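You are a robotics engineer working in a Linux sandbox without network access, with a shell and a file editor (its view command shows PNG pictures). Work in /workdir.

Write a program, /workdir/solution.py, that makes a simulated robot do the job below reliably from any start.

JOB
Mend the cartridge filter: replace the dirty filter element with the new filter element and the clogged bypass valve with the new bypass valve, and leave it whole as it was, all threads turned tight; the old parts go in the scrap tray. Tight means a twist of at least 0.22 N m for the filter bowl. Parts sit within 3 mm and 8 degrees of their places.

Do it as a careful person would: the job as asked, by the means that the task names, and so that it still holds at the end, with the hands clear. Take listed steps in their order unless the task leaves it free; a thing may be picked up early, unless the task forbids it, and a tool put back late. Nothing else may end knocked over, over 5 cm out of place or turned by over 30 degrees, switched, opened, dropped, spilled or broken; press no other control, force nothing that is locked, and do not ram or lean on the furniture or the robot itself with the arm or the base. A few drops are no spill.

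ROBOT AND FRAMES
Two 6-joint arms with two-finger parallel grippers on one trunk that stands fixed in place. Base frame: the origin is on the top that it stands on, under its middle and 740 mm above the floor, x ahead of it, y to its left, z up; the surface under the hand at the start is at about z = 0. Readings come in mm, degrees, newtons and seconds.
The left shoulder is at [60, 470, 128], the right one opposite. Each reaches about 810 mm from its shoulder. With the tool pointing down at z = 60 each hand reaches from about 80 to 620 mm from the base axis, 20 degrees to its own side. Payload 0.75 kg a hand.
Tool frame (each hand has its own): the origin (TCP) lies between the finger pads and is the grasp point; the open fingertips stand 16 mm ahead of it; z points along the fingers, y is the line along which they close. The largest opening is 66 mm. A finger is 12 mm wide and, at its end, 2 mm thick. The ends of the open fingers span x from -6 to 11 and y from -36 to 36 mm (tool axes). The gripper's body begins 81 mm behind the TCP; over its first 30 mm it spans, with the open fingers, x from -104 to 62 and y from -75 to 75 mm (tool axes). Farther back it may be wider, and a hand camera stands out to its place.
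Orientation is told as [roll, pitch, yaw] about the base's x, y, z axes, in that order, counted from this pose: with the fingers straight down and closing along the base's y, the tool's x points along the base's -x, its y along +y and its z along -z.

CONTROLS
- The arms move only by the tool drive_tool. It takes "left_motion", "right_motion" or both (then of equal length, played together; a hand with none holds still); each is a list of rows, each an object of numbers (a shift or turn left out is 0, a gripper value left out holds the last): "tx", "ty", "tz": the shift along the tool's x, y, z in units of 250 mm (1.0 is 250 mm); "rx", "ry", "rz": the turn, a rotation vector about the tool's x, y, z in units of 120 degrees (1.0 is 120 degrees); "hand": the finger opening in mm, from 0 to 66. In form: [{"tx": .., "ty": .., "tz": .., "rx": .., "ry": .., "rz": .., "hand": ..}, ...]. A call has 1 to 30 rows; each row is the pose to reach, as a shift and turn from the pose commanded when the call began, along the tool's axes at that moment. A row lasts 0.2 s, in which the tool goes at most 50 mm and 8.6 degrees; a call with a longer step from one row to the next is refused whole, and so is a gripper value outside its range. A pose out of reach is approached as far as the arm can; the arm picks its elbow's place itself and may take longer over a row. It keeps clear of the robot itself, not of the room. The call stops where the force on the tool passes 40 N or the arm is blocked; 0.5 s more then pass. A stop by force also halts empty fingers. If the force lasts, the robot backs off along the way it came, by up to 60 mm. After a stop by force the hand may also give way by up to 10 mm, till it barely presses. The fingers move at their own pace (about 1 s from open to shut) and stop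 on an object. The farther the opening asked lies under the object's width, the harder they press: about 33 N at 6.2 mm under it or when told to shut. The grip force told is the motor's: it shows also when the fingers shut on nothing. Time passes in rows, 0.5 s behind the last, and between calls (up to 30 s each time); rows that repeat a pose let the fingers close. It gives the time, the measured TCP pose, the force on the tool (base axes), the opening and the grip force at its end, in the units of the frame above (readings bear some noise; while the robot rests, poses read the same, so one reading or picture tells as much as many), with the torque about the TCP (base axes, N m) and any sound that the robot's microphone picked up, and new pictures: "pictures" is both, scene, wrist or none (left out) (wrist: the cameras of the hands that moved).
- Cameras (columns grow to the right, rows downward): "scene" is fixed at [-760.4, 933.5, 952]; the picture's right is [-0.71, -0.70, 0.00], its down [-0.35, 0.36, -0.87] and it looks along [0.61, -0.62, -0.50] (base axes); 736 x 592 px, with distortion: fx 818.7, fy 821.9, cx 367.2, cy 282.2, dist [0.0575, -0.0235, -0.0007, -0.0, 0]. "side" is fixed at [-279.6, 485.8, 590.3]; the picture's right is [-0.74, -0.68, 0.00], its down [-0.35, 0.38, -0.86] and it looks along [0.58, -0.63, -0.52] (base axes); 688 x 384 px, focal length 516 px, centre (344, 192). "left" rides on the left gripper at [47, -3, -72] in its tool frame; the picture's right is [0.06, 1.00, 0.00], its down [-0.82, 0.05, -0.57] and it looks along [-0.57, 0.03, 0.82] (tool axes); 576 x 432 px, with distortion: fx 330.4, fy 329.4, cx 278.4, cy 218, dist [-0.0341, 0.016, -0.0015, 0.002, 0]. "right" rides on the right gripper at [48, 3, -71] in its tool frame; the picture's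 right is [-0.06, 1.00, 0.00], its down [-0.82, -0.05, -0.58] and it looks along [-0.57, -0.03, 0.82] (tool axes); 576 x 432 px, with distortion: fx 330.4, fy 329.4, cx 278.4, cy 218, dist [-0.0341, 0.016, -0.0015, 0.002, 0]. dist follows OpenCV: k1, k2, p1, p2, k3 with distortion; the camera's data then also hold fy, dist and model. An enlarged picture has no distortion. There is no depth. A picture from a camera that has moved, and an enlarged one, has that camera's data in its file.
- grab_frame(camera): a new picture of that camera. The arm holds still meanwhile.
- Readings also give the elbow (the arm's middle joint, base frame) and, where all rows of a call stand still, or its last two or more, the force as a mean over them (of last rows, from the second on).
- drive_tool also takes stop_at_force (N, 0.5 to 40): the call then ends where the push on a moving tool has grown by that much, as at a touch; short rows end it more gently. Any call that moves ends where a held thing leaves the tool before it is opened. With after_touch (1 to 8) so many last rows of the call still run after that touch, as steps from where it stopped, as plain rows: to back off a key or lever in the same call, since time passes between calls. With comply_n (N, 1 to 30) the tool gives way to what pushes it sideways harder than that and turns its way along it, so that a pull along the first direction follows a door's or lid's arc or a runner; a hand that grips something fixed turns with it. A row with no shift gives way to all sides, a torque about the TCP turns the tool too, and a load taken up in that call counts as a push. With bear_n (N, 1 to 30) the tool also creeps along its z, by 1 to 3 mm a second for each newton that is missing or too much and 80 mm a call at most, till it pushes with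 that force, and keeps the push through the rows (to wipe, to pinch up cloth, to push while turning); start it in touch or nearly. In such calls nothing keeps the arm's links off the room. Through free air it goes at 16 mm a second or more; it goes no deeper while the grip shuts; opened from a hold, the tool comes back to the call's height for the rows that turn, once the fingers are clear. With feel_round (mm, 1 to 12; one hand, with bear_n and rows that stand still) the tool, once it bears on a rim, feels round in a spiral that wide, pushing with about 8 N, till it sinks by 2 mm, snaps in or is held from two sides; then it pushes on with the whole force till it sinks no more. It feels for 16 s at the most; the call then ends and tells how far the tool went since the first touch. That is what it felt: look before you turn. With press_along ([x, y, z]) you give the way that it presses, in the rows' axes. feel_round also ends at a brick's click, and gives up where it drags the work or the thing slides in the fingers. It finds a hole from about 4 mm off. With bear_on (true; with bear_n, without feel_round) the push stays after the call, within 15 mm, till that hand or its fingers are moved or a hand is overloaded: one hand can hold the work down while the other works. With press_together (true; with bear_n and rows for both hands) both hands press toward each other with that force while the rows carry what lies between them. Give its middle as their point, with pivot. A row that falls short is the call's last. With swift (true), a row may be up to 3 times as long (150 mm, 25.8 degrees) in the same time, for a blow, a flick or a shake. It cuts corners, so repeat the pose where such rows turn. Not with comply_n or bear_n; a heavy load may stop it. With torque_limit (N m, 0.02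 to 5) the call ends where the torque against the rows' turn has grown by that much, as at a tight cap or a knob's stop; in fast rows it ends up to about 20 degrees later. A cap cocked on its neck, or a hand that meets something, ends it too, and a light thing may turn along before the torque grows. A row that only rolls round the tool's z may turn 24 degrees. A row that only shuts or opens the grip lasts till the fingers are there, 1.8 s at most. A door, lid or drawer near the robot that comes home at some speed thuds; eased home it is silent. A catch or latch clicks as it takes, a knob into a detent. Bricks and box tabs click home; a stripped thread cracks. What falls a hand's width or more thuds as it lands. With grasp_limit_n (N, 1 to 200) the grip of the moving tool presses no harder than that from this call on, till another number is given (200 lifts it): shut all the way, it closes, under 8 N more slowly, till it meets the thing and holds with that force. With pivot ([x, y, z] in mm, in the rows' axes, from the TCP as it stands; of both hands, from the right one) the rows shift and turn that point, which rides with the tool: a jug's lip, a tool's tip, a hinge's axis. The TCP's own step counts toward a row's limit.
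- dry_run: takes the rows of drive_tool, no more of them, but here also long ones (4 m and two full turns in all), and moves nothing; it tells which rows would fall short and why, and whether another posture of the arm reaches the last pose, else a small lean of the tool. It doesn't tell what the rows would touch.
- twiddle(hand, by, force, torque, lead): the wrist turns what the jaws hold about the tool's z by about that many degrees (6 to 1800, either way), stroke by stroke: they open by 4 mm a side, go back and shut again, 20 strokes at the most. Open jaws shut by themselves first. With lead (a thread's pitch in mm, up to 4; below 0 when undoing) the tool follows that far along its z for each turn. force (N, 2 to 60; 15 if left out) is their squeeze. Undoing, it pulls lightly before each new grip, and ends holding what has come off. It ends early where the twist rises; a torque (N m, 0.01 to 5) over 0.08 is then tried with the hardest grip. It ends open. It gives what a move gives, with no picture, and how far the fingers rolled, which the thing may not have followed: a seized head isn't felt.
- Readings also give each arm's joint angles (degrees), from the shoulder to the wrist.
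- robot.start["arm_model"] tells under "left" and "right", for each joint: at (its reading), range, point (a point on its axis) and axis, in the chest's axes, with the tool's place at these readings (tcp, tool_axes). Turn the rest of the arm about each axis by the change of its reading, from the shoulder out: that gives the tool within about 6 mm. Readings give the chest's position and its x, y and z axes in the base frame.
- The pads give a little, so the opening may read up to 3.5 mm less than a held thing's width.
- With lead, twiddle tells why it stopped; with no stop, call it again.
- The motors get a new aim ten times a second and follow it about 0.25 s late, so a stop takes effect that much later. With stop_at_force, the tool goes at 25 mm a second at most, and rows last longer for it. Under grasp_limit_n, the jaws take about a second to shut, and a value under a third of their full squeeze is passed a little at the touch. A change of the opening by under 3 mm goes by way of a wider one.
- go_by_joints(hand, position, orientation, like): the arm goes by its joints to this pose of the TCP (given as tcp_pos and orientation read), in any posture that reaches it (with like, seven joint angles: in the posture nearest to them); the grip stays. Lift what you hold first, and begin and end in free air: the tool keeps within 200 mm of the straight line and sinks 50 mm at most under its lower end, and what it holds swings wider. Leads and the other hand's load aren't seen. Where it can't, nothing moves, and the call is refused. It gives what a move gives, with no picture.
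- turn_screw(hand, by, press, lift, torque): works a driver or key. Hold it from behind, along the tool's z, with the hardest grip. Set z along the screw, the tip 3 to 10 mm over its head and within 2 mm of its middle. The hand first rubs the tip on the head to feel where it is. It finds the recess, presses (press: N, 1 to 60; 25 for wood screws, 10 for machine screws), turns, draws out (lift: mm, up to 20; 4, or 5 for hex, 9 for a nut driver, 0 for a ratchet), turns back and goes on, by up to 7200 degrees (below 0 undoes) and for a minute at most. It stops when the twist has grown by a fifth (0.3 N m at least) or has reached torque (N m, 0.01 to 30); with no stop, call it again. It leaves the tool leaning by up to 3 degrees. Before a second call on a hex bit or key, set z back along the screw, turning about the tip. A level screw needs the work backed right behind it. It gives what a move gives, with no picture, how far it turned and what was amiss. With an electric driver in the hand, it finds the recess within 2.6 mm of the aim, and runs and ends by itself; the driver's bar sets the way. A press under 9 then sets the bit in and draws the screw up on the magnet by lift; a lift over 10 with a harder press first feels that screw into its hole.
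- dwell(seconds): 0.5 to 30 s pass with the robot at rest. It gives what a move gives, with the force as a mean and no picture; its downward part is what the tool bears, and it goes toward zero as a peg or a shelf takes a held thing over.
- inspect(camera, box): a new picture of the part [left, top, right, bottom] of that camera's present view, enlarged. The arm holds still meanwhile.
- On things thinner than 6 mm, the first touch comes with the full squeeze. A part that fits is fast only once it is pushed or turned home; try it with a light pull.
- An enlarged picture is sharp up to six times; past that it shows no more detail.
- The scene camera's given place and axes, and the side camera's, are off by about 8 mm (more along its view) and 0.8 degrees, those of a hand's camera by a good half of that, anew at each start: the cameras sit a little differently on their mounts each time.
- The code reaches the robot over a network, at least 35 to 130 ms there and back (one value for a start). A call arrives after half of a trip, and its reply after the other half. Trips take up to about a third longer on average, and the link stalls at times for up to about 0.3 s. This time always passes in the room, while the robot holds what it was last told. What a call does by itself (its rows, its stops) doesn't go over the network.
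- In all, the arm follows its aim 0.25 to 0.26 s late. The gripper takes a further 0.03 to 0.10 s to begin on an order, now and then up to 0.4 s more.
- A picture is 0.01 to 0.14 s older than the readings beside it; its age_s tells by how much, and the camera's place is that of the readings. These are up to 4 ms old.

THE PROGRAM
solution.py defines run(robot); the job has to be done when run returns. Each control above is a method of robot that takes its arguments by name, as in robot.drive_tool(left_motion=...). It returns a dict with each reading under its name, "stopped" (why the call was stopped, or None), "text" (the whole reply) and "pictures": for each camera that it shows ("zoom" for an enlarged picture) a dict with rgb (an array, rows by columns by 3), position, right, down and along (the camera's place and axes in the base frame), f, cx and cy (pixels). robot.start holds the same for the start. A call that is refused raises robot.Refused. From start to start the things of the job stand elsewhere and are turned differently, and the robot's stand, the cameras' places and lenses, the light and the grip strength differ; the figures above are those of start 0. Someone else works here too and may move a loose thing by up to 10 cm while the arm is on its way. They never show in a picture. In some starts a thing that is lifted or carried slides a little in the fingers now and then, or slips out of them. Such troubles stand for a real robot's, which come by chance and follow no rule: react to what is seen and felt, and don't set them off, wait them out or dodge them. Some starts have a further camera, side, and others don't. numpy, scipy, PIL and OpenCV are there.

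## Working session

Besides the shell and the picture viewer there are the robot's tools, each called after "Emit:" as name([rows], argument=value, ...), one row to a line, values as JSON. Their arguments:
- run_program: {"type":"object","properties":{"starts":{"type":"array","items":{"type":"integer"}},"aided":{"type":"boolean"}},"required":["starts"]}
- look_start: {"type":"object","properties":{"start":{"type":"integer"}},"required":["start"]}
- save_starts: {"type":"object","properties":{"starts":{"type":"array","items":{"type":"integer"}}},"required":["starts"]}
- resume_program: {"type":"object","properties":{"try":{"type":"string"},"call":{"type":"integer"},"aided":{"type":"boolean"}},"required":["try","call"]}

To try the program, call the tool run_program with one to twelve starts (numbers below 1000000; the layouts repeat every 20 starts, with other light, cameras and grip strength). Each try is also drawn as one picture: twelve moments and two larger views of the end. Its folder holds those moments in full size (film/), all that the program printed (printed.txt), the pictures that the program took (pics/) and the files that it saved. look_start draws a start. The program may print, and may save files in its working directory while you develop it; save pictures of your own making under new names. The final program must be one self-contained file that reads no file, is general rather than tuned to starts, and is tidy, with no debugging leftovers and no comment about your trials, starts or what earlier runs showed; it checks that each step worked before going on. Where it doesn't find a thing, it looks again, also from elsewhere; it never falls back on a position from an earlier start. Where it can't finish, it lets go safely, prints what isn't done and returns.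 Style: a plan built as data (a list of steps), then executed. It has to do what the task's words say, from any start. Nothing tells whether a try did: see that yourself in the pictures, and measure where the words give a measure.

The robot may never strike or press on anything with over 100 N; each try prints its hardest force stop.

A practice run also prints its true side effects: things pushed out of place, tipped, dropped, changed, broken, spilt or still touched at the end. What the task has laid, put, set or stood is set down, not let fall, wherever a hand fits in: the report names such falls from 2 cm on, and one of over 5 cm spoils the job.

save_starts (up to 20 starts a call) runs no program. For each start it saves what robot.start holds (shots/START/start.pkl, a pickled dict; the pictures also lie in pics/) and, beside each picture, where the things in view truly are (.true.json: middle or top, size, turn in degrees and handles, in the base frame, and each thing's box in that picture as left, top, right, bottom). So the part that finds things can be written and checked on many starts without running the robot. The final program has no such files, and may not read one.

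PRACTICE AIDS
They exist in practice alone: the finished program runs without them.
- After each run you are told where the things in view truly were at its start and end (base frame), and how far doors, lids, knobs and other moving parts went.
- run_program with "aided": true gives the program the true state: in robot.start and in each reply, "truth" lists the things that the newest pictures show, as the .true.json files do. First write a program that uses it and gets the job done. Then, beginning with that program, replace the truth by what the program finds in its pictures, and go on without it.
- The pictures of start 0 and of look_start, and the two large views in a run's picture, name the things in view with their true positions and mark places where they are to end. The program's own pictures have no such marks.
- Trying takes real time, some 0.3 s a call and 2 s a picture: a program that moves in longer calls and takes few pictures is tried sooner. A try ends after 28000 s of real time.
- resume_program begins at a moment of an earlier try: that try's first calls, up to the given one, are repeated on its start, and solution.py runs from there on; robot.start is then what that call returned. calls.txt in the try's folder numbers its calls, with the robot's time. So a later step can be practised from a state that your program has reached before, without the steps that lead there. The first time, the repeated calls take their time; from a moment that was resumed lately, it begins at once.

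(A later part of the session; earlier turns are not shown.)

```bash
cd /workdir; cat src/10_geometry.py src/20_shapes.py src/30_vision.py
```

```text
import copy
import itertools
from dataclasses import dataclass
from functools import cached_property, lru_cache
from typing import NamedTuple

import cv2
import numpy as np
from scipy.ndimage import gaussian_filter1d
from scipy.spatial.transform import Rotation

# ---------------------------------------------------------------------------
# Geometry. Lengths are in mm, angles in radians, poses are 4 x 4 matrices.
# ---------------------------------------------------------------------------

DEG = np.pi / 180
X, Y, Z = np.eye(3)


def unit(v):
    return v / np.maximum(np.linalg.norm(v, axis=-1, keepdims=True), 1e-12)


def length(v):
    return float(np.linalg.norm(v))


def pose(turn=np.eye(3), place=(0, 0, 0)):
    result = np.eye(4)
    result[:3, :3], result[:3, 3] = turn, place
    return result


def shift(place):
    return pose(place=place)


def spin(vector):
    """The rotation matrix of a rotation vector."""
    return cv2.Rodrigues(np.asarray(vector, float))[0]


def spin_of(turn):
    return Rotation.from_matrix(turn).as_rotvec()


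def nudge(six):
    return pose(spin(six[3:]), six[:3])


def inverse(frame):
    return pose(frame[:3, :3].T, -frame[:3, :3].T @ frame[:3, 3])


def offset(start, end):
    """Shift and rotation vector from one pose to another, in the axes of the first."""
    step = inverse(start) @ end
    return np.r_[step[:3, 3], spin_of(step[:3, :3])]


def carry(frame, points):
    return np.asarray(points) @ frame[:3, :3].T + frame[:3, 3]


def angle_between(a, b):
    return float(np.arctan2(length(np.cross(a, b)), np.dot(a, b)))


def swing(a, b):
    """The shortest rotation that takes direction a to direction b."""
    axis = np.cross(a, b)
    if length(axis) < 1e-9:
        axis = np.cross(a, X if abs(a[0]) < 0.9 else Y)
    return spin(unit(axis) * angle_between(a, b))


def tilt_of(frame):
    return angle_between(frame[:3, 2], Z)


def plumb(frame, about=np.zeros(3)):
    """The pose turned about one of its points until its z axis is vertical."""
    upright = swing(frame[:3, 2], Z * np.sign(frame[2, 2])) @ frame[:3, :3]
    return pose(upright, carry(frame, about)) @ shift(-about)


def turned_about(place, vectors):
    """Poses that turn about a place by each of the rotation vectors."""
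    frames = np.tile(np.eye(4), (len(vectors), 1, 1))
    frames[:, :3, :3] = Rotation.from_rotvec(vectors).as_matrix()
    return shift(place) @ frames @ shift(-place)


def lattice(*spans):
    """All combinations of values from -span to span, for (span, step) pairs."""
    axes = [np.arange(-round(span / step), round(span / step) + 1) * step for span, step in spans]
    return np.stack(np.meshgrid(*axes, indexing="ij"), -1).reshape(-1, len(spans))


def slopes(function, at, step=1e-5):
    """Value and Jacobian of a vector function."""
    value = function(at)
    return value, np.array([(function(at + step * e) - value) / step for e in np.eye(len(at))]).T


class Solid:
    """A convex body between two rings of corners.

    `lines` names the edges that show in pictures: o outline, s its sides only, t top rim, b bottom rim.
    A hollow one has those edges but hides and blocks nothing.
    """

    def __init__(self, low, high, lines="", hollow=False):
        low, high = np.array(low, float), np.array(high, float)
        self.corners, self.lines, self.hollow = np.vstack([low, high]), lines, hollow
        self.middle = self.corners.mean(0)
        self.radius = np.linalg.norm(self.corners - self.middle, axis=1).max()
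        low_next, high_next = np.roll(low, -1, 0), np.roll(high, -1, 0)
        self.normals = np.vstack([unit(np.cross(high_next - low, high - low_next)), -Z, Z])
        self.limits = (self.corners @ self.normals.T).max(0)
        self.segments = np.stack([np.vstack([low, high, low]), np.vstack([low_next, high_next, high])], 1)

    def showing(self, eye):
        facing = self.normals @ eye > self.limits
        side, bottom, top = facing[:-2], facing[-2], facing[-1]
        outline = "o" in self.lines
        return np.r_[(side | bottom) if "b" in self.lines else (side != bottom) & outline,
                     (side | top) if "t" in self.lines else (side != top) & outline,
                     (side != np.roll(side, 1)) & (outline or "s" in self.lines)]

    def hides(self, points, eye, margin):
        sight = unit(points - eye)
        near = np.linalg.norm(np.cross(sight, self.middle - eye), axis=1) < self.radius + 2 * abs(margin)
        room = self.limits + margin - points[near] @ self.normals.T
        rate = (eye - points[near]) @ self.normals.T + 1e-12
        enter = np.where(rate < 0, room / rate, 0).max(1, initial=0)
        leave = np.where(rate > 0, room / rate, 1).min(1, initial=1)
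        near[near] = enter < leave
        return near

    def roof(self, frame, places):
        """The height of its upper side over each place (x, y); 0 beside it."""
        normals = self.normals @ frame[:3, :3].T + 1e-9
        heights = (self.limits + normals @ frame[:3, 3] - places @ normals[:, :2].T) / normals[:, 2]
        top, bottom = heights[..., normals[:, 2] > 0].min(-1), heights[..., normals[:, 2] < 0].max(-1)
        return np.where(top > bottom, top, 0)


def drum(radius, z0, z1, lines="", at=(0, 0), top_radius=None, sides=36, hollow=False):
    turn = np.arange(sides) * 2 * np.pi / sides

    def ring(r, z):
        return np.c_[at[0] + r * np.cos(turn), at[1] + r * np.sin(turn), np.full(sides, z)]
    return Solid(ring(radius, z0), ring(top_radius or radius, z1), lines, hollow)


def slab(half_x, half_y, corner, z0, z1, lines="", at=(0, 0), draft=0.0, hollow=False):
    turn = np.concatenate([(k + np.linspace(0, 1, 4)) * np.pi / 2 for k in range(4)])
    centres = np.repeat([(1, 1), (-1, 1), (-1, -1), (1, -1)], 4, 0) * (half_x - corner, half_y - corner)

    def ring(r, z):
        return np.c_[at + centres + r * np.c_[np.cos(turn), np.sin(turn)], np.full(16, z)]
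    return Solid(ring(corner - draft, z0), ring(corner, z1), lines, hollow)


def hidden(points, eye, bodies, margin):
    """Which points the bodies, given as (solids, pose), hide from the eye."""
    result = np.zeros(len(points), bool)
    for solids, frame in bodies:
        back = inverse(frame)
        local, local_eye = carry(back, points), carry(back, eye)
        for solid in solids:
            if not solid.hollow:
                result |= solid.hides(local, local_eye, margin)
    return result


def edge_samples(solids, eye, spacing):
    """Points and directions on those edges of a shape that an eye in its frame sees, at even angles apart."""
    ends = np.concatenate([s.segments[s.showing(eye)] for s in solids])
    size = np.linalg.norm(unit(ends[:, 1] - eye) - unit(ends[:, 0] - eye), axis=1)
    total = np.cumsum(size)
    marks = np.arange(spacing / 2, total[-1], spacing)
    which = np.searchsorted(total, marks)
    run = ends[which, 1] - ends[which, 0]
    points = ends[which, 1] - run * ((total[which] - marks) / size[which])[:, None]
    keep = ~hidden(points, eye, [(solids, np.eye(4))], -0.15)
    return points[keep], unit(run[keep])


# ---------------------------------------------------------------------------
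# Shapes
# ---------------------------------------------------------------------------

OPEN = 66.0
PINCH = np.array([1.0, 0.0, 9.0])  # the point between the pads that takes hold, in the tool frame
POINTING_DOWN = np.diag([-1.0, 1.0, -1.0])
CORNERS = list(itertools.product((1, -1), (1, -1)))


def finger_wedges(gap, depth, lines=""):
    """Both fingers in the tool frame, from their tips back over the given depth."""
    def ring(back, side):
        x0, x1 = -1.66 - 0.316 * back, 8.33 + 0.218 * back
        y0, y1 = gap / 2 + 0.077 * back, gap / 2 + 1.64 + 0.375 * back
        return [(x, side * y, 15.74 - back) for x, y in ((x0, y0), (x1, y0), (x1, y1), (x0, y1))][::side]
    return [Solid(ring(depth, side), ring(0, side), lines) for side in (1, -1)]


@lru_cache(maxsize=None)
def finger_shape(gap):
    knuckles = [slab(24, 19, 4, -81, -34, at=(1, side * (gap / 2 + 21))) for side in (1, -1)]
    return finger_wedges(gap, 40, "o") + finger_wedges(gap, 75) + knuckles


@lru_cache(maxsize=None)
def hand_points(gap):
    """Points all over the hand, in the tool frame."""
    fingers = [wedge.corners[:4] for depth in range(1, 60, 4) for wedge in finger_wedges(gap, depth)]
    knuckles = [lattice((24, 12), (19, 19), (23, 23)) + (1, side * (gap / 2 + 21), -57) for side in (1, -1)]
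    camera = lattice((13, 13), (16, 16), (13, 13)) + (50, 0, -80)
    rail = lattice((33, 11), (75, 15), (18, 18)) + (0, 0, -99)
    box = lattice((39, 13), (28, 14), (34, 34)) + (-66, 0, -130)
    wrist = lattice((46, 23), (46, 23), (50, 25)) + (0, 0, -190)
    return np.vstack([*fingers, *knuckles, camera, rail, box, wrist])


class Grip(NamedTuple):
    """A way to hold a part."""
    lean: float  # degrees between the fingers and its axis
    height: float  # of the pinch on its axis
    width: float
    endwise: bool = False  # the fingertips lie on its ends instead of its sides

    @property
    def pose(self):
        """The hand's pose in the part's frame."""
        twist = pose(spin(Z * 90 * DEG), -4 * Z) if self.endwise else np.eye(4)
        return pose(spin(Y * self.lean * DEG) @ POINTING_DOWN, Z * self.height) @ twist @ shift(-PINCH)

    @property
    def opening(self):
        return min(OPEN, 1.55 * self.width)


def overhang(lean):
    """How far the end of a finger that leans by so many degrees reaches past the pinch, toward a part's foot."""
    return -carry(Grip(lean, 0, 0).pose, finger_wedges(0, 16)[0].corners)[:, 2].min()


class Shape:
    """Solids about a z axis that rises from the foot, with the tilts at which they rest and the ways to hold them."""

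    def __init__(self, solids, rests=(0,), grips=(), reversible=False):
        self.solids, self.rests, self.grips, self.reversible = solids, rests, grips, reversible
        self.round, self.lying = bool(grips), [tilt for tilt in rests if tilt % 180]
        self.corners = np.vstack([solid.corners for solid in solids])
        self.middle = Z * self.corners[:, 2].max() / 2
        self.radius = np.linalg.norm(self.corners - self.middle, axis=1).max()

    def resting(self, place, tilt=0, heading=0):
        """Its pose with the middle over a place and the lowest point on it; angles in degrees."""
        frame = pose(spin(Z * heading * DEG) @ spin(Y * tilt * DEG)) @ shift(-self.middle)
        return shift(place - Z * carry(frame, self.corners)[:, 2].min()) @ frame

    def attitudes(self, step, propped=False):
        """The tilts and headings at which it may rest on a flat surface, or else propped against something."""
        tilts = {*self.rests, np.mean(self.lying or [0])}
        if propped and self.round:
            tilts |= {*range(15, 90 if self.reversible else 180, 15)}
        spans = {tilt: 360 if tilt % 180 else 1 if self.round else 180 for tilt in sorted(tilts)}
        return [(tilt, heading) for tilt, span in spans.items() for heading in np.arange(0, span, step) - 90
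                if not (self.reversible and tilt == 90 and heading >= 90)]


BLOCK_TOP = 26.0
THREAD_PITCH, THREAD_LENGTH = 2.5, 7.5
TIGHT = 0.38  # N m; the job asks for 0.22
HEXAGON = Grip(0, 97.5, 36)
HEAD_BASE = [slab(62, 52, 6, 0, 6, "o"), slab(41.1, 41.1, 7, 6, BLOCK_TOP, "t"),
             *[drum(6.3, 6, 7, "t", at=(53.1 * a, 43.1 * b), sides=20) for a, b in CORNERS],
             *[drum(4.4, 7, 11, at=(53.1 * a, 43.1 * b), sides=8) for a, b in CORNERS],
             *[slab(9, 7, 1, 9, 23, at=(50 * a, 20 * b)) for a, b in CORNERS]]


def bowl_solids(z):
    return [drum(38, z, z + 14, "o"), drum(34.3, z + 14, z + 80, "s"),
            drum(34.3, z + 80, z + 87, "t", top_radius=31.2), drum(19.5, z + 87, z + 104, sides=12)]


HEAD = Shape([*HEAD_BASE, drum(33.4, BLOCK_TOP, 38), drum(9, 38, 72)])
FILTER = Shape(HEAD_BASE + bowl_solids(BLOCK_TOP))
RACK = Shape([slab(72.3, 38.2, 4, 0, 16, "o"), *[drum(8.6, 16, 30, at=(32.3 * a, 0), sides=12) for a in (1, -1)]])
TRAY = Shape([slab(94.6, 57.1, 10, 0, 29.5, "ot", draft=3, hollow=True), slab(91, 53.5, 7, 0, 4),
              *[slab(2.5, 51, 1, 0, 29.4, at=(92 * a, 0)) for a in (1, -1)],
              *[slab(89, 2.5, 1, 0, 29.4, at=(0, 54.5 * a)) for a in (1, -1)]])
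BOWL = Shape(bowl_solids(0), (0, 93),
             [HEXAGON, *[Grip(sign * lean, 97 + lean / 25, 36) for lean in (30, 45, 60, 75) for sign in (1, -1)]])
ELEMENT = Shape([drum(26.7, 0, 62, "stb"), drum(9.6, 0, 62, "tb", hollow=True)], (0, 90),
                [Grip(lean, 31 + 12 * np.cos(lean * DEG), 54) for lean in range(-90, 91, 15)], reversible=True)
VALVE = Shape([drum(8.2, 0, 11, "sb", top_radius=9.2), drum(15, 11, 14, "o"),
               drum(11, 14, 29.8, "st", top_radius=10.8)], (0, 61, 104, 180),
              [*[Grip(lean, max(24.5, 16 + overhang(lean)), 22) for lean in range(-90, 91, 15)],
               *[Grip(lean, 9 - overhang(lean - 180), 18) for lean in range(105, 256, 15)],
               *[Grip(lean, 15, 30, endwise=True) for lean in (-90, 90)]])

FILTER_HEAD, FILTER_BOWL, SCRAP_TRAY, PARTS_RACK = "filter head", "filter bowl", "scrap tray", "parts rack"
OLD_ELEMENT, OLD_VALVE = "dirty filter element", "clogged bypass valve"
NEW_ELEMENT, NEW_VALVE = "new filter element", "new bypass valve"
THINGS = {  # the shape, the colours that give it away, and its other colours
    FILTER_HEAD: (FILTER, ["red"], ["pale", "grey", "dark"]),
    FILTER_BOWL: (BOWL, ["grey", "black"], ["dark", "tan", "pale", "amber"]),
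    SCRAP_TRAY: (TRAY, ["orange"], ["overexposed orange"]),
    PARTS_RACK: (RACK, ["grey", "black"], ["dark"]),
    OLD_ELEMENT: (ELEMENT, ["grey", "black"], ["dark", "tan", "pale", "brown"]),
    OLD_VALVE: (VALVE, ["brown", "tan", "black"], ["dark", "grey", "pale"]),
    NEW_ELEMENT: (ELEMENT, ["amber"], ["dark", "grey", "pale", "tan"]),
    NEW_VALVE: (VALVE, ["green"], []),
}


# ---------------------------------------------------------------------------
# Pictures, and fitting a shape's edges to them
# ---------------------------------------------------------------------------

GREY = np.array([0.19, 0.13, 0])  # a neutral surface's tone, counted from the green bench's
COLOURS = {  # ranges of hue (degrees), of saturation, and of lightness against the bench
    "bench": ((190, 240), (0.13, 0.34), (-1.3, 0.3)),
    "green": ((190, 240), (0.34, 9), (-9, 9)),
    "yellow": ((245, 285), (0.3, 9), (-0.1, 9)),
    "amber": ((275, 302), (0.4, 9), (-9, -0.1)),
    "brown": ((275, 325), (0.2, 9), (-9, -0.3)),
    "tan": ((260, 335), (0.08, 0.35), (-9, 9)),
    "orange": ((302, 337), (0.3, 9), (-9, 9)),
    "overexposed orange": ((235, 305), (0.2, 9), (-0.4, 9)),
    "red": ((339, 360), (0.25, 9), (-9, 9)),
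    "grey": ((0, 360), (0, 0.13), (-9, -0.1)),
    "pale": ((0, 360), (0, 0.13), (-0.1, 9)),
    "dark": ((0, 360), (0, 9), (-9, -1.1)),
    "black": ((0, 360), (0, 9), (-9, -1.6)),
}


class View:
    """A picture without distortion, its camera's pose, and what of the robot blocks it."""

    def __init__(self, picture):
        rgb = np.ascontiguousarray(picture["rgb"])
        self.f = picture["f"]
        self.centre = cx, cy = np.array([picture["cx"], picture["cy"]]) - 0.5
        if "dist" in picture:
            lens, ideal = (np.array([[self.f, 0, cx], [0, fy, cy], [0, 0, 1]]) for fy in (picture["fy"], self.f))
            rgb = cv2.undistort(rgb, lens, np.array(picture["dist"], float), None, ideal)
        self.rgb = rgb
        self.size = np.array(rgb.shape[1::-1])
        axes = np.c_[picture["right"], picture["down"], picture["along"]]
        self.pose = self.told = pose(Rotation.from_matrix(axes).as_matrix(), picture["position"])
        self.blockers, self.bench_tone = [], None

    @property
    def eye(self):
        return self.pose[:3, 3]

    def project(self, points):
        local = carry(inverse(self.pose), points)
        return self.centre + self.f * local[..., :2] / np.maximum(local[..., 2:], 1)

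    def holds(self, pixels, border=5):
        return np.all((pixels > border) & (pixels < self.size - 1 - border), axis=-1)

    def sees(self, points, others=(), margin=1.5):
        return self.holds(self.project(points)) & ~hidden(points, self.eye, [*self.blockers, *others], margin)

    def edges_of(self, solids, frame, others=(), gap_px=2.5):
        """Points on the shape's visible edges, in its own frame, and the edges' normals in the picture."""
        points, along = edge_samples(solids, carry(inverse(frame), self.eye), gap_px / self.f)
        keep = self.sees(carry(frame, points), others)
        points, along = points[keep], along[keep]
        run = self.project(carry(frame, points + 0.1 * along)) - self.project(carry(frame, points))
        return points, unit(run)[:, ::-1] * (1, -1)

    def nearest_edges(self, pixels, normals, reach):
        """Where the picture has an edge along each normal, and how clear it is (0 to 1)."""
        steps = np.arange(-reach - 3, reach + 3.01, 0.5)
        line = pixels[:, None] + steps[:, None] * normals[:, None]
        beside = (normals[:, ::-1] * (1, -1))[:, None]
        image = self.rgb.astype(np.float32)
        profile = sum(sample(image, line + k * beside) for k in (-1, 0, 1)) / 3
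        slope = np.linalg.norm(gaussian_filter1d(profile, 1.2, axis=1, order=1), axis=2)
        strength = np.minimum(8 * slope / (gaussian_filter1d(profile.max(2), 4, axis=1) + 25), 1)
        strength *= (slope > np.roll(slope, 1, 1)) & (slope >= np.roll(slope, -1, 1)) & (abs(steps) <= reach)
        row = np.arange(len(pixels))
        best = np.clip((strength * np.exp(-(steps / reach) ** 2)).argmax(1), 1, len(steps) - 2)
        before, peak, after = (slope[row, best + k] for k in (-1, 0, 1))
        away = steps[best] + 0.25 * np.clip((after - before) / np.maximum(2 * peak - before - after, 1e-6), -1, 1)
        return pixels + away[:, None] * normals, np.clip((strength[row, best] - 0.15) / 0.85, 0, 1)

    @cached_property
    def edge_maps(self):
        """How much each pixel is an edge, for each of eight directions of the normal."""
        image = np.log(blur(self.rgb, 1.0) + 20)
        dx, dy = cv2.Sobel(image, -1, 1, 0), cv2.Sobel(image, -1, 0, 1)
        maps = [np.linalg.norm(dx * float(np.cos(a)) + dy * float(np.sin(a)), axis=2) for a in np.arange(8) * np.pi / 8]
        maps = np.array([blur((maps[k] - maps[k - 4]) / (maps[k] + maps[k - 4] + 0.5), 2.0) for k in range(8)])
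        maps[:, :4] = maps[:, -4:] = maps[:, :, :4] = maps[:, :, -4:] = 0
        return maps.astype(np.float16)

    @cached_property
    def tones(self):
        """Each pixel's logarithms of red over green, blue over green, and green."""
        red, green, blue = cv2.split(np.log(blur(self.rgb, 1.0) + 6))
        return np.dstack([red - green, blue - green, green])

    def commonest_tone(self):
        """The tone of the largest plain, greenish surface in view."""
        tones = self.tones[::3, ::3].reshape(-1, 3)
        tones = tones[(tones[:, 2] > 4) & (tones[:, 2] < 5.4) & (tones[:, 0] + tones[:, 1] < -0.17)]
        if len(tones) < 500:
            return None
        alike = np.linalg.norm(tones[:, :2] - tones[::len(tones) // 100, None, :2], axis=2) < 0.06
        return np.median(tones[alike[alike.sum(1).argmax()]], 0)

    def shows(self, *colours):
        """Which pixels have one of the named colours."""
        red, blue, light = cv2.split(self.tones - np.float32(self.bench_tone + GREY))
        measures = np.dstack([*cv2.cartToPolar(red, blue, angleInDegrees=True)[::-1], light])
        ranges = [np.transpose(COLOURS[colour]).astype(float) for colour in colours]
        return np.any([cv2.inRange(measures, tuple(low), tuple(high)) for low, high in ranges], 0)

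    def pixels_of(self, points):
        """Rows and columns of the pixels that show the points."""
        pixels = self.project(points).round().astype(int).clip(0, self.size - 1)
        return pixels[..., 1], pixels[..., 0]

    def cover(self, bodies, margin_px):
        """Which pixels the bodies cover, with a margin."""
        image = np.zeros(self.rgb.shape[:2], np.uint8)
        for solids, frame in bodies:
            for solid in solids:
                corners = self.project(carry(frame, solid.corners)).round().astype(np.int32)
                cv2.fillConvexPoly(image, cv2.convexHull(corners), 1)
        return cv2.dilate(image, disc(margin_px)) > 0

    def support(self, solids, frame, trials, others=(), mask=None):
        """How well the picture's edges, and a mask of the shape's colours, bear out poses near `frame`."""
        points, normals = self.edges_of(solids, frame, others, gap_px=5)
        if len(points) < 6:
            return np.zeros(len(trials))
        points, normals = points[::len(points) // 80 + 1], normals[::len(points) // 80 + 1]

        def pixels(local):
            return self.pixels_of(local @ trials[:, :3, :3].transpose(0, 2, 1) + trials[:, None, :3, 3])
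        direction = np.round(np.arctan2(normals[:, 1], normals[:, 0]) * 8 / np.pi).astype(int) % 8
        result = self.edge_maps[(direction, *pixels(points))].mean(-1, dtype=float)
        if mask is not None:
            result += 0.3 * mask[pixels(points + 3 * unit(points.mean(0) - points))].mean(-1)
        return result


def disc(radius):
    return cv2.getStructuringElement(cv2.MORPH_ELLIPSE, (2 * round(radius) + 1,) * 2)


def blur(image, sigma):
    return cv2.GaussianBlur(image.astype(np.float32), (0, 0), sigma)


def sample(image, pixels):
    pixels = pixels.astype(np.float32)
    return cv2.remap(image, pixels[..., 0], pixels[..., 1], cv2.INTER_LINEAR, borderMode=cv2.BORDER_REPLICATE)


def spread(mm, degrees):
    """The covariance of a pose with these standard deviations."""
    return np.diag(np.r_[np.broadcast_to(mm, 3), np.broadcast_to(degrees, 3) * DEG] ** 2)


@dataclass
class Fit:
    """A fitted pose. The edges' misfit at pose @ nudge(x) is gain @ x + misfit."""
    pose: np.ndarray
    matched: float = 0.0  # the share of the edges that was found
    sharpness: float = 0.0  # the same, by how clear and exact they are
    count: int = 0
    gain: np.ndarray = None
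    misfit: np.ndarray = None


def fit_edges(views, solids, expected, covariance, others=(), reaches=(6, 4, 3, 2, 2), start=None):
    """Refine a shape's pose until its edges lie on those of the pictures."""
    result = Fit(expected if start is None else start)
    stiffness = np.linalg.inv(covariance)
    for reach in reaches:
        frame, found = result.pose, []
        for view in views:
            points, normals = view.edges_of(solids, frame, others)
            if len(points):
                pixels, clarity = view.nearest_edges(view.project(carry(frame, points)), normals, reach)
                tolerance = np.maximum(1, 0.7 * view.f / np.linalg.norm(carry(frame, points) - view.eye, axis=1))
                found.append((clarity, tolerance, *slopes(
                    lambda x: ((view.project(carry(frame @ nudge(x), points)) - pixels) * normals).sum(1),
                    np.zeros(6))))
        if sum(len(f[0]) for f in found) < 12:
            return Fit(frame)
        clarity, tolerance, misfit, gain = map(np.concatenate, zip(*found))
        step = np.zeros(6)
        for _ in range(5):
            weight = np.sqrt(clarity) / (1 + (4 * (misfit + gain @ step) / reach) ** 2) / max(1, reach / 3)
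            rows = gain * weight[:, None]
            step = -np.linalg.solve(rows.T @ rows + stiffness,
                                    rows.T @ (weight * misfit) + stiffness @ offset(expected, frame))
        misfit = misfit + gain @ step
        summary = np.linalg.qr(np.c_[rows, weight * misfit], mode="r")[:6]
        matched = float(np.mean((abs(misfit) < tolerance) & (clarity > 0.05)))
        sharpness = float(np.mean(clarity ** 0.3 * np.exp(-0.5 * misfit ** 2)))
        result = Fit(frame @ nudge(step), matched, sharpness, len(misfit), summary[:, :6], summary[:, 6])
    return result


def best_trial(view, solids, frame, trials, others=()):
    """Of many poses near `frame`, the one whose edges the picture supports best."""
    return trials[view.support(solids, frame, trials, others).argmax()]


def hunt(view, solids, frame, others=()):
    """A shape's pose in a picture whose camera may be off by several centimetres and degrees."""
    pans = turned_about(view.eye, lattice((15, 0.75), (15, 0.75), (12, 2)) * DEG @ view.pose[:3, :3].T)
    leans = turned_about(15 * Z, lattice((10, 2), (10, 2), (3, 3)) * DEG)
    wobbles = np.vstack([shift(depth * unit(carry(inverse(frame), view.eye))) @ leans for depth in (-20, 0, 20)])
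    best = Fit(frame)
    for step in sorted(lattice(*[(35, 35)] * 3), key=length):
        start = shift(step) @ frame
        start = best_trial(view, solids, start, pans @ start, others)
        start = best_trial(view, solids, start, start @ wobbles, others)
        fit = fit_edges([view], solids, start, spread(30, 8), others, (8, 6, 4, 3, 2, 2))
        if fit.matched > best.matched and fit.count > 110:
            best = fit
        if best.matched > 0.8:
            break
    return best.pose
```

```bash
cd /workdir; cat src/35_things.py src/40_arm.py
```

```text
# ---------------------------------------------------------------------------
# Things, and finding them in pictures
# ---------------------------------------------------------------------------

@dataclass(eq=False)
class Thing:
    """Something on the bench, and its pose as last seen."""
    name: str
    shape: Shape
    telltales: list
    other_colours: list
    pose: np.ndarray = None
    has_fallen: bool = False

    @property
    def middle(self):
        return carry(self.pose, self.shape.middle)

    @property
    def tilt(self):
        tilt = tilt_of(self.pose)
        return min(tilt, np.pi - tilt) if self.shape.reversible else tilt


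def likely_places(thing, views, others, places, odds):
    """Of places with given odds, those that show a patch of the thing's colour, the likeliest first."""
    shape, places, odds = thing.shape, places[odds > 0], odds[odds > 0]
    probes = places + Z * min(shape.middle[2], 30)
    votes, voters = np.zeros(len(places)), np.ones(len(places))
    for view in views:
        size = 0.125 * shape.radius * view.f / view.eye[2]
        patches = cv2.resize(view.shows(*thing.telltales).astype(np.float32), None, None, 0.25, 0.25, cv2.INTER_AREA)
        patches = cv2.resize(blur(patches, size) - 0.8 * blur(patches, 2 * size), tuple(view.size))
        seen = view.holds(view.project(probes))
        seen[seen] = view.sees(probes[seen], others, margin=4)
        votes += seen * patches[view.pixels_of(probes)]
        voters += seen
    votes *= odds / voters
    least = max(0.001, 0.1 * votes.max())
    while votes.max() > least:
        place = places[votes.argmax()]
        votes[np.linalg.norm((places - place)[:, :2], axis=1) < 1.3 * shape.radius] = 0
        yield place


def trial_poses(thing, views, others, place, propped):
    """The thing's best pose near a place for each attitude, the best of them first."""
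    shape = thing.shape
    span = min(shape.radius, 45)
    lifts = np.arange(0, place[2] + (20 if propped else 8), 4) if shape.round else [0]
    moves = np.array([shift((x, y, z)) for x, y in lattice(*[(span, min(span / 8, 3.5))] * 2) for z in lifts])
    masks = [blur(view.shows(*thing.telltales, *thing.other_colours), 1.5) for view in views]
    results = []
    for attitude in shape.attitudes(15 if shape.round else 6, propped):
        frame = shape.resting(place * (1, 1, 0), *attitude)
        support = sum(view.support(shape.solids, shift(Z * lifts[-1]) @ frame, moves @ frame, others, mask)
                      for view, mask in zip(views, masks))
        results.append((support.max(), moves[support.argmax()] @ frame))
    return [frame for _, frame in sorted(results, key=lambda result: -result[0])]


def likeness(thing, view, frame, others):
    """How much one picture looks like the thing in about this pose, from 0 to 1; None if it is out of sight."""
    solids, distance = thing.shape.solids, length(view.eye - frame[:3, 3])
    fit = fit_edges([view], solids, frame, spread(0.5, 0.3), others, (3, 2))
    if fit.count < 0.8 * thing.shape.radius * view.f / distance:
        return None
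    inside = carry(fit.pose, np.vstack([s.middle + share * (s.corners - s.middle)
                                        for s in solids if s.lines for share in (0.6, 0.85)]))
    inside = inside[view.sees(inside, others, margin=0)]
    coloured = view.shows(*thing.telltales, *thing.other_colours)[view.pixels_of(inside)].sum() / max(len(inside), 1)
    body = [(solids, fit.pose)]
    border = view.cover(body, 6) & ~view.cover([*body, *others, *view.blockers], 3)
    spilt = view.shows(*thing.telltales)[border].sum() / max(border.sum(), 1)
    return fit.matched * min(1.0, coloured / 0.7) * (1 - spilt) * min(1.0, 420 / distance)


def refine(thing, views, frame, others):
    """Fit a pose to the pictures. Gives its likeness and the pose."""
    shape = thing.shape
    doubt = spread(5, (6, 6, 0.01 if shape.round else 4))
    frame = fit_edges(views, shape.solids, frame, doubt, others).pose
    scores = [score for score in (likeness(thing, view, frame, others) for view in views) if score is not None]
    return sum(scores) / max(len(scores), min(len(views), 2)), frame


def seen_hold(shape, view, tool, hold, others):
    """A held part's pose in the tool frame, as a picture shows it. It may have slid down or, less likely, turned."""
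    starts = [(abs(slide) / 400, shift(-slide * Z) @ tool @ hold) for slide in range(-2, 19, 2)]
    slides = np.array([shift(slide) for slide in lattice((10, 1), (0, 1), (15, 1))])
    for turned in turned_about(PINCH, lattice((0, 1), (40, 4), (0, 1)) * DEG) @ hold:
        starts.append((0.17, best_trial(view, shape.solids, tool @ turned, tool @ slides @ turned, others)))
    best = (0.2, tool @ hold)
    for doubt, start in starts:
        fit = fit_edges([view], shape.solids, start, spread((2, 0.3, 2), (0.3, 0.6, 0.01)), others)
        best = max(best, (fit.sharpness * fit.count / (fit.count + 20) - doubt, fit.pose), key=lambda r: r[0])
    expected, seen = (carry(frame, shape.middle) for frame in (tool @ hold, best[1]))
    sight = unit(expected - view.eye)
    unsure_depth = np.clip((seen - expected) @ sight, -1, 1) * (length(seen - expected) < 4)
    return inverse(tool) @ shift(-unsure_depth * sight) @ best[1]


def best_pose_near(thing, views, others, place, propped):
    """Likeness and pose of what looks most like the thing near a place, in the pictures that show it best."""
    around = place + thing.shape.middle + 0.6 * thing.shape.radius * lattice((1, 1), (1, 1), (0, 1))
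    shown = {view: view.sees(around, others).mean() for view in views}
    best = sorted((v for v in views if shown[v] > 0.3), key=lambda v: length(v.eye - place) / shown[v] ** 2)[:3]
    trials = trial_poses(thing, best, others, place, propped)[:8 if thing.shape.round else 2] if best else []
    return max((refine(thing, best, frame, others) for frame in trials), key=lambda r: r[0], default=(0, shift(place)))


# ---------------------------------------------------------------------------
# The arms. All poses outside Linkage are in the filter's frame: its origin is
# on the bench under the filter's axis.
# ---------------------------------------------------------------------------

SIDES = ("left", "right")


class Trouble(Exception):
    """A step did not work out."""


class OutOfSight(Trouble):
    """A place can't be looked at."""


class Linkage:
    """An arm as its motors know it: waist, shoulder, elbow, forearm roll, wrist pitch, wrist roll."""

    LOW = np.array([-150, -70, 24, -100, 18, -140]) * DEG
    HIGH = np.array([150, 76, 150, 100, 119, 140]) * DEG
    SLACK = np.array([5, 2, 12, 10, 5, 35]) * DEG

    def __init__(self, model, chest):
        points = np.array(model["point"]) + chest
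        tool = pose(np.array(model["tool_axes"]).T, model["tcp"] + chest)
        self.shoulder = points[1]
        self.upper, self.fore = length(points[3] - points[1]), length(points[5] - points[3])
        self.hand = length(tool[:3, 3] - points[5])

    def chain(self, q):
        """Elbow, wrist and tool pose."""
        turn = spin(Z * q[0]) @ spin(Y * q[1])
        elbow = self.shoulder + turn[:, 2] * self.upper
        turn = turn @ spin(Y * q[2])
        wrist = elbow + turn[:, 2] * self.fore
        turn = turn @ spin(Z * q[3]) @ spin(Y * q[4]) @ spin(Z * q[5])
        return elbow, wrist, pose(turn, wrist + turn[:, 2] * self.hand)

    def tool(self, q):
        return self.chain(q)[2]

    def joints(self, tool):
        """Joint angles for a pose; out of reach, the elbow comes out straight."""
        wrist = tool[:3, 3] - tool[:3, 2] * self.hand - self.shoulder
        cosine = (wrist @ wrist - self.upper ** 2 - self.fore ** 2) / (2 * self.upper * self.fore)
        elbow = np.arccos(np.clip(cosine, -1, 1))
        waist = np.arctan2(wrist[1], wrist[0])
        shoulder = (np.arctan2(np.hypot(*wrist[:2]), wrist[2])
                    - np.arctan2(self.fore * np.sin(elbow), self.upper + self.fore * np.cos(elbow)))
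        rest = (spin(Z * waist) @ spin(Y * (shoulder + elbow))).T @ tool[:3, :3]
        return np.array([waist, shoulder, elbow, np.arctan2(rest[1, 2], rest[0, 2]),
                         np.arccos(np.clip(rest[2, 2], -1, 1)), np.arctan2(rest[2, 1], -rest[2, 0])])

    def allows(self, q, passing=False):
        """Whether the joints are in range, and the hand's camera box stays off the forearm."""
        high = self.HIGH - np.eye(6)[4] * 18 * DEG * max(0, -np.cos(q[5]))
        return bool(np.all((q > self.LOW - passing * self.SLACK) & (q < high + passing * self.SLACK)))


def told_tool(reading, side):
    turn = Rotation.from_euler("xyz", reading[f"{side}_orientation"], degrees=True).as_matrix()
    return pose(turn @ POINTING_DOWN, reading[f"{side}_tcp_pos"])


class Calibration:
    """Where one arm's hand and camera truly are, learnt from pictures of the fingers and the filter.

    The unknowns: six joint offsets, the shoulder's pose, and the camera's seat on the hand.
    """

    DOUBT = np.r_[np.array([0.1, 1, 1, 5, 2.5, 5]) * DEG, 40, 40, 5, np.array([0.6, 0.6, 5]) * DEG,
                  5, 5, 5, np.full(3, 0.4 * DEG)]
    SCATTER = spread(0.3, 0.08)

    def __init__(self, linkage, told_mount):
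        self.linkage, self.told_mount = linkage, told_mount
        self.guessed_stand = np.eye(4)
        self.values = np.zeros(len(self.DOUBT))
        self.covariance = np.diag(self.DOUBT ** 2)
        self.sightings, self.knows_fingers = [], False

    def base(self, values):
        shoulder = self.linkage.shoulder
        return self.guessed_stand @ shift(shoulder) @ nudge(values[6:12]) @ shift(-shoulder)

    @property
    def stand(self):
        return self.base(self.values)

    def mount(self, values):
        return self.told_mount @ nudge(values[12:])

    def camera(self, q, values):
        return self.base(values) @ self.linkage.tool(q + values[:6]) @ self.mount(values)

    def tool(self, q):
        return self.base(self.values) @ self.linkage.tool(q + self.values[:6])

    def joints(self, tool):
        return self.linkage.joints(inverse(self.base(self.values)) @ tool) - self.values[:6]

    def doubt(self, q):
        """The covariance of the filter's pose as the camera would see it at these joints."""
        camera = self.camera(q, self.values)
        _, gain = slopes(lambda v: offset(np.eye(4), camera @ inverse(self.camera(q, v))), self.values)
        return gain @ self.covariance @ gain.T + self.SCATTER

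    def learn(self, camera, view, fit):
        """Add a sighting. camera(values) is the camera's pose in the frame of the thing seen."""
        damping = np.linalg.inv(np.linalg.cholesky(np.eye(6) + fit.gain @ self.SCATTER @ fit.gain.T))
        seen = inverse(view.pose) @ fit.pose
        self.sightings.append(lambda v: damping @ (fit.gain @ offset(seen, inverse(camera(v))) + fit.misfit))
        for _ in range(3):
            normal, pull = np.diag(self.DOUBT ** -2), self.values / self.DOUBT ** 2
            for sighting in self.sightings:
                misfit, gain = slopes(sighting, self.values)
                weight = 1 if sighting is self.sightings[-1] else 1 / (1 + misfit @ misfit / 25)
                normal, pull = normal + weight * gain.T @ gain, pull + weight * gain.T @ misfit
            self.covariance = np.linalg.inv(normal)
            self.values = self.values - self.covariance @ pull


class Link:
    """The robot, and its newest readings."""

    def __init__(self, robot):
        self.robot, self.reading = robot, dict(robot.start)

    def call(self, control, **arguments):
        try:
            reply = getattr(self.robot, control)(**arguments)
        except self.robot.Refused as refusal:
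            raise Trouble(f"{control} was refused: {refusal}") from refusal
        self.reading.update(reply)
        return reply


class Arm:
    """Moves one hand along straight lines to true poses, making up for the joints' friction."""

    DEAD_BAND = np.array([0.15, 0.58, 0.27, 0.12, 0.2, 0.1]) * DEG

    def __init__(self, link, side):
        start = link.robot.start
        self.link, self.side = link, side
        self.linkage = Linkage(start["arm_model"][side], np.array(start["chest position"]))
        self.view = View(start["pictures"][side])
        self.model = Calibration(self.linkage, inverse(told_tool(start, side)) @ self.view.told)
        self.aim, self.aim_doubt = self.q - self.sag(self.q), 25.0
        self.bench_tones = []

    @staticmethod
    def sag(q):
        forearm = np.sin(q[1] + q[2])
        return np.array([0, np.sin(q[1]) + 0.6 * forearm, 0.45 * forearm, 0, 0, 0]) * DEG

    def read(self, name):
        return np.array(self.link.reading[f"{self.side}_{name}"])

    @property
    def q(self):
        return self.linkage.joints(told_tool(self.link.reading, self.side))

    @property
    def tool(self):
        return self.model.tool(self.q)

    @property
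    def gap(self):
        return float(self.read("finger_gap"))

    def reaches(self, tool):
        return self.linkage.allows(self.model.joints(tool))

    def raised(self, tool, rise, pivot=np.zeros(3), most=30):
        """The pose moved up, and leant toward the shoulder about a point of the tool as far as the reach demands."""
        tool = shift(Z * rise) @ tool
        pivot = carry(tool, pivot)
        axis = unit(np.cross(Z, carry(self.model.stand, self.linkage.shoulder) - pivot))
        leant = turned_about(pivot, np.arange(0, most + 1, 2)[:, None] * DEG * axis) @ tool
        return next(filter(self.reaches, leant), None)

    @property
    def rest(self):
        """A high pose in front of the shoulder, out of the other arm's way."""
        return self.model.stand @ pose(POINTING_DOWN, self.linkage.shoulder * (1, 0.95, 0) + (200, 0, 295))

    def line(self, start, end, stride):
        """Joint angles at even steps along a straight line."""
        step = offset(start, end)
        shares = np.linspace(0, 1, int(length(step[:3]) / stride) + 2)[1:]
        return [self.model.joints(start @ nudge(share * step)) for share in shares]

    def arc(self, first, last):
        """Even steps from one set of joint angles to another, each short enough for a row."""
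        count = 1
        while True:
            path = np.linspace(first, last, count + 1)
            tools = [self.linkage.tool(q) for q in path]
            steps = [offset(a, b) for a, b in zip(tools, tools[1:])]
            longest = max(max(length(step[:3]) / 25, length(step[3:]) / (6.5 * DEG)) for step in steps)
            if longest <= 1:
                return list(path[1:])
            count = int(count * longest) + 1

    def drive(self, aims, hand=None, **options):
        """Send joint aims as rows, and keep track of the commanded pose. Gives the reason of a stop, or None."""
        start = self.linkage.tool(self.aim)
        steps = [offset(start, self.linkage.tool(aim)) / np.repeat([250, 120 * DEG], 3) for aim in aims[:30]]
        rows = [dict(zip(("tx", "ty", "tz", "rx", "ry", "rz"), step.round(7).tolist())) for step in steps]
        if hand is not None:
            rows[0]["hand"] = float(hand)
        stopped = self.link.call("drive_tool", **{f"{self.side}_motion": rows}, **options)["stopped"]
        if stopped or "bear_n" in options:
            self.aim, self.aim_doubt = self.q, 25.0
            return stopped
        self.aim = aims[len(rows) - 1]
        return self.drive(aims[30:], **options) if aims[30:] else None

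    def follow(self, path, touching=False, **options):
        """Drive through joint angles. Each joint's aim leads it by its dead band, in the way that it turns."""
        previous = self.q
        lead, aims = self.aim + self.sag(previous) - previous, []
        self.aim_doubt += 0.15 + (length((path[-1] - previous)[:5]) / (6 * DEG)) ** 2
        for q in path:
            lead = np.clip(np.clip(lead, -self.DEAD_BAND, self.DEAD_BAND) + 10 * (q - previous),
                           -self.DEAD_BAND, self.DEAD_BAND)
            aims.append(q + lead - self.sag(q))
            previous = q
        stopped = self.drive(aims, **options)
        if not stopped and not touching:
            self.aim_doubt /= self.aim_doubt + 1
            self.aim = self.aim + self.aim_doubt * np.clip(self.q - previous, -1.5 * DEG, 1.5 * DEG)
        return stopped

    def move(self, *tools, stride=np.inf, **options):
        """Go through the poses and ease into the last: straight, in steps of `stride`, or else by the joints."""
        corners = [self.q] + [q for a, b in zip([self.tool, *tools], tools) for q in self.line(a, b, stride)]
        path = [self.q] + [q for first, last in zip(corners, corners[1:]) for q in self.arc(first, last)]
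        ending = [path[-1] + share * (path[-2] - path[-1]) for share in (0.4, 0.1, 0, 0)]
        return self.follow(path[1:-1] + ending, **options)

    def settle(self, tool, across=0.7, height=1.2, tries=6):
        """Correct the hand's pose in free air until it is read within the tolerances."""
        push = self.read("wrist_force")[2]
        for _ in range(tries):
            miss = tool[:3, 3] - self.tool[:3, 3]
            if (length(miss[:2]) < across and abs(miss[2]) < height) or self.read("wrist_force")[2] > push + 14:
                break
            self.move(tool)

    def go(self, *tools, **options):
        """Move, and check that the hand got there."""
        for way in (tools, tools[-1:]):
            stopped = self.move(*way, **options)
            miss = offset(self.tool, tools[-1])
            if stopped or length(miss[:3]) > 30:
                break
            if length(miss[:3]) < 12 and length(miss[3:]) < 5 * DEG:
                return
        raise Trouble(stopped or f"the {self.side} hand fell short")

    def grip(self, opening, **options):
        """Set the fingers, with the arm slack where it stands."""
        self.drive([self.q - self.sag(self.q)], **options)
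        self.drive([self.aim], opening, **options)

    def roll(self, angle, step=20 * DEG, **options):
        turns = np.linspace(0, angle, int(abs(angle) / step) + 2)[1:]
        return self.drive([self.aim + np.r_[np.zeros(5), turn] for turn in turns], **options)

    def place_view(self, view, q, gap=None):
        view.pose = self.model.camera(q, self.model.values)
        view.blockers = [(finger_shape(gap or self.gap), self.model.tool(q))]

    def picture(self):
        """A view from the hand's camera, and the joint angles at which it was taken."""
        view = View(self.link.call("grab_frame", camera=self.side)["pictures"][self.side])
        q = self.linkage.joints(view.told @ inverse(self.model.told_mount))
        self.place_view(view, q)
        self.bench_tones += [tone for tone in [view.commonest_tone()] if tone is not None]
        view.bench_tone = np.median(self.bench_tones or view.tones.reshape(-1, 3), 0)
        self.view = view
        return view, q

    def find_fingers(self):
        """Learn the camera's seat on the hand from the fingers' outlines."""
        view = copy.copy(self.picture()[0])
        view.pose, view.blockers = self.model.told_mount, []
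        fingers = finger_shape(self.gap)
        start = best_trial(view, fingers, np.eye(4), np.array([shift(s) for s in lattice((14, 1), (14, 1), (16, 2))]))
        fit = fit_edges([view], fingers, start, spread(3, 0.5))
        if fit.matched > 0.7:
            self.model.learn(self.model.mount, view, fit)
            self.model.knows_fingers = True
```

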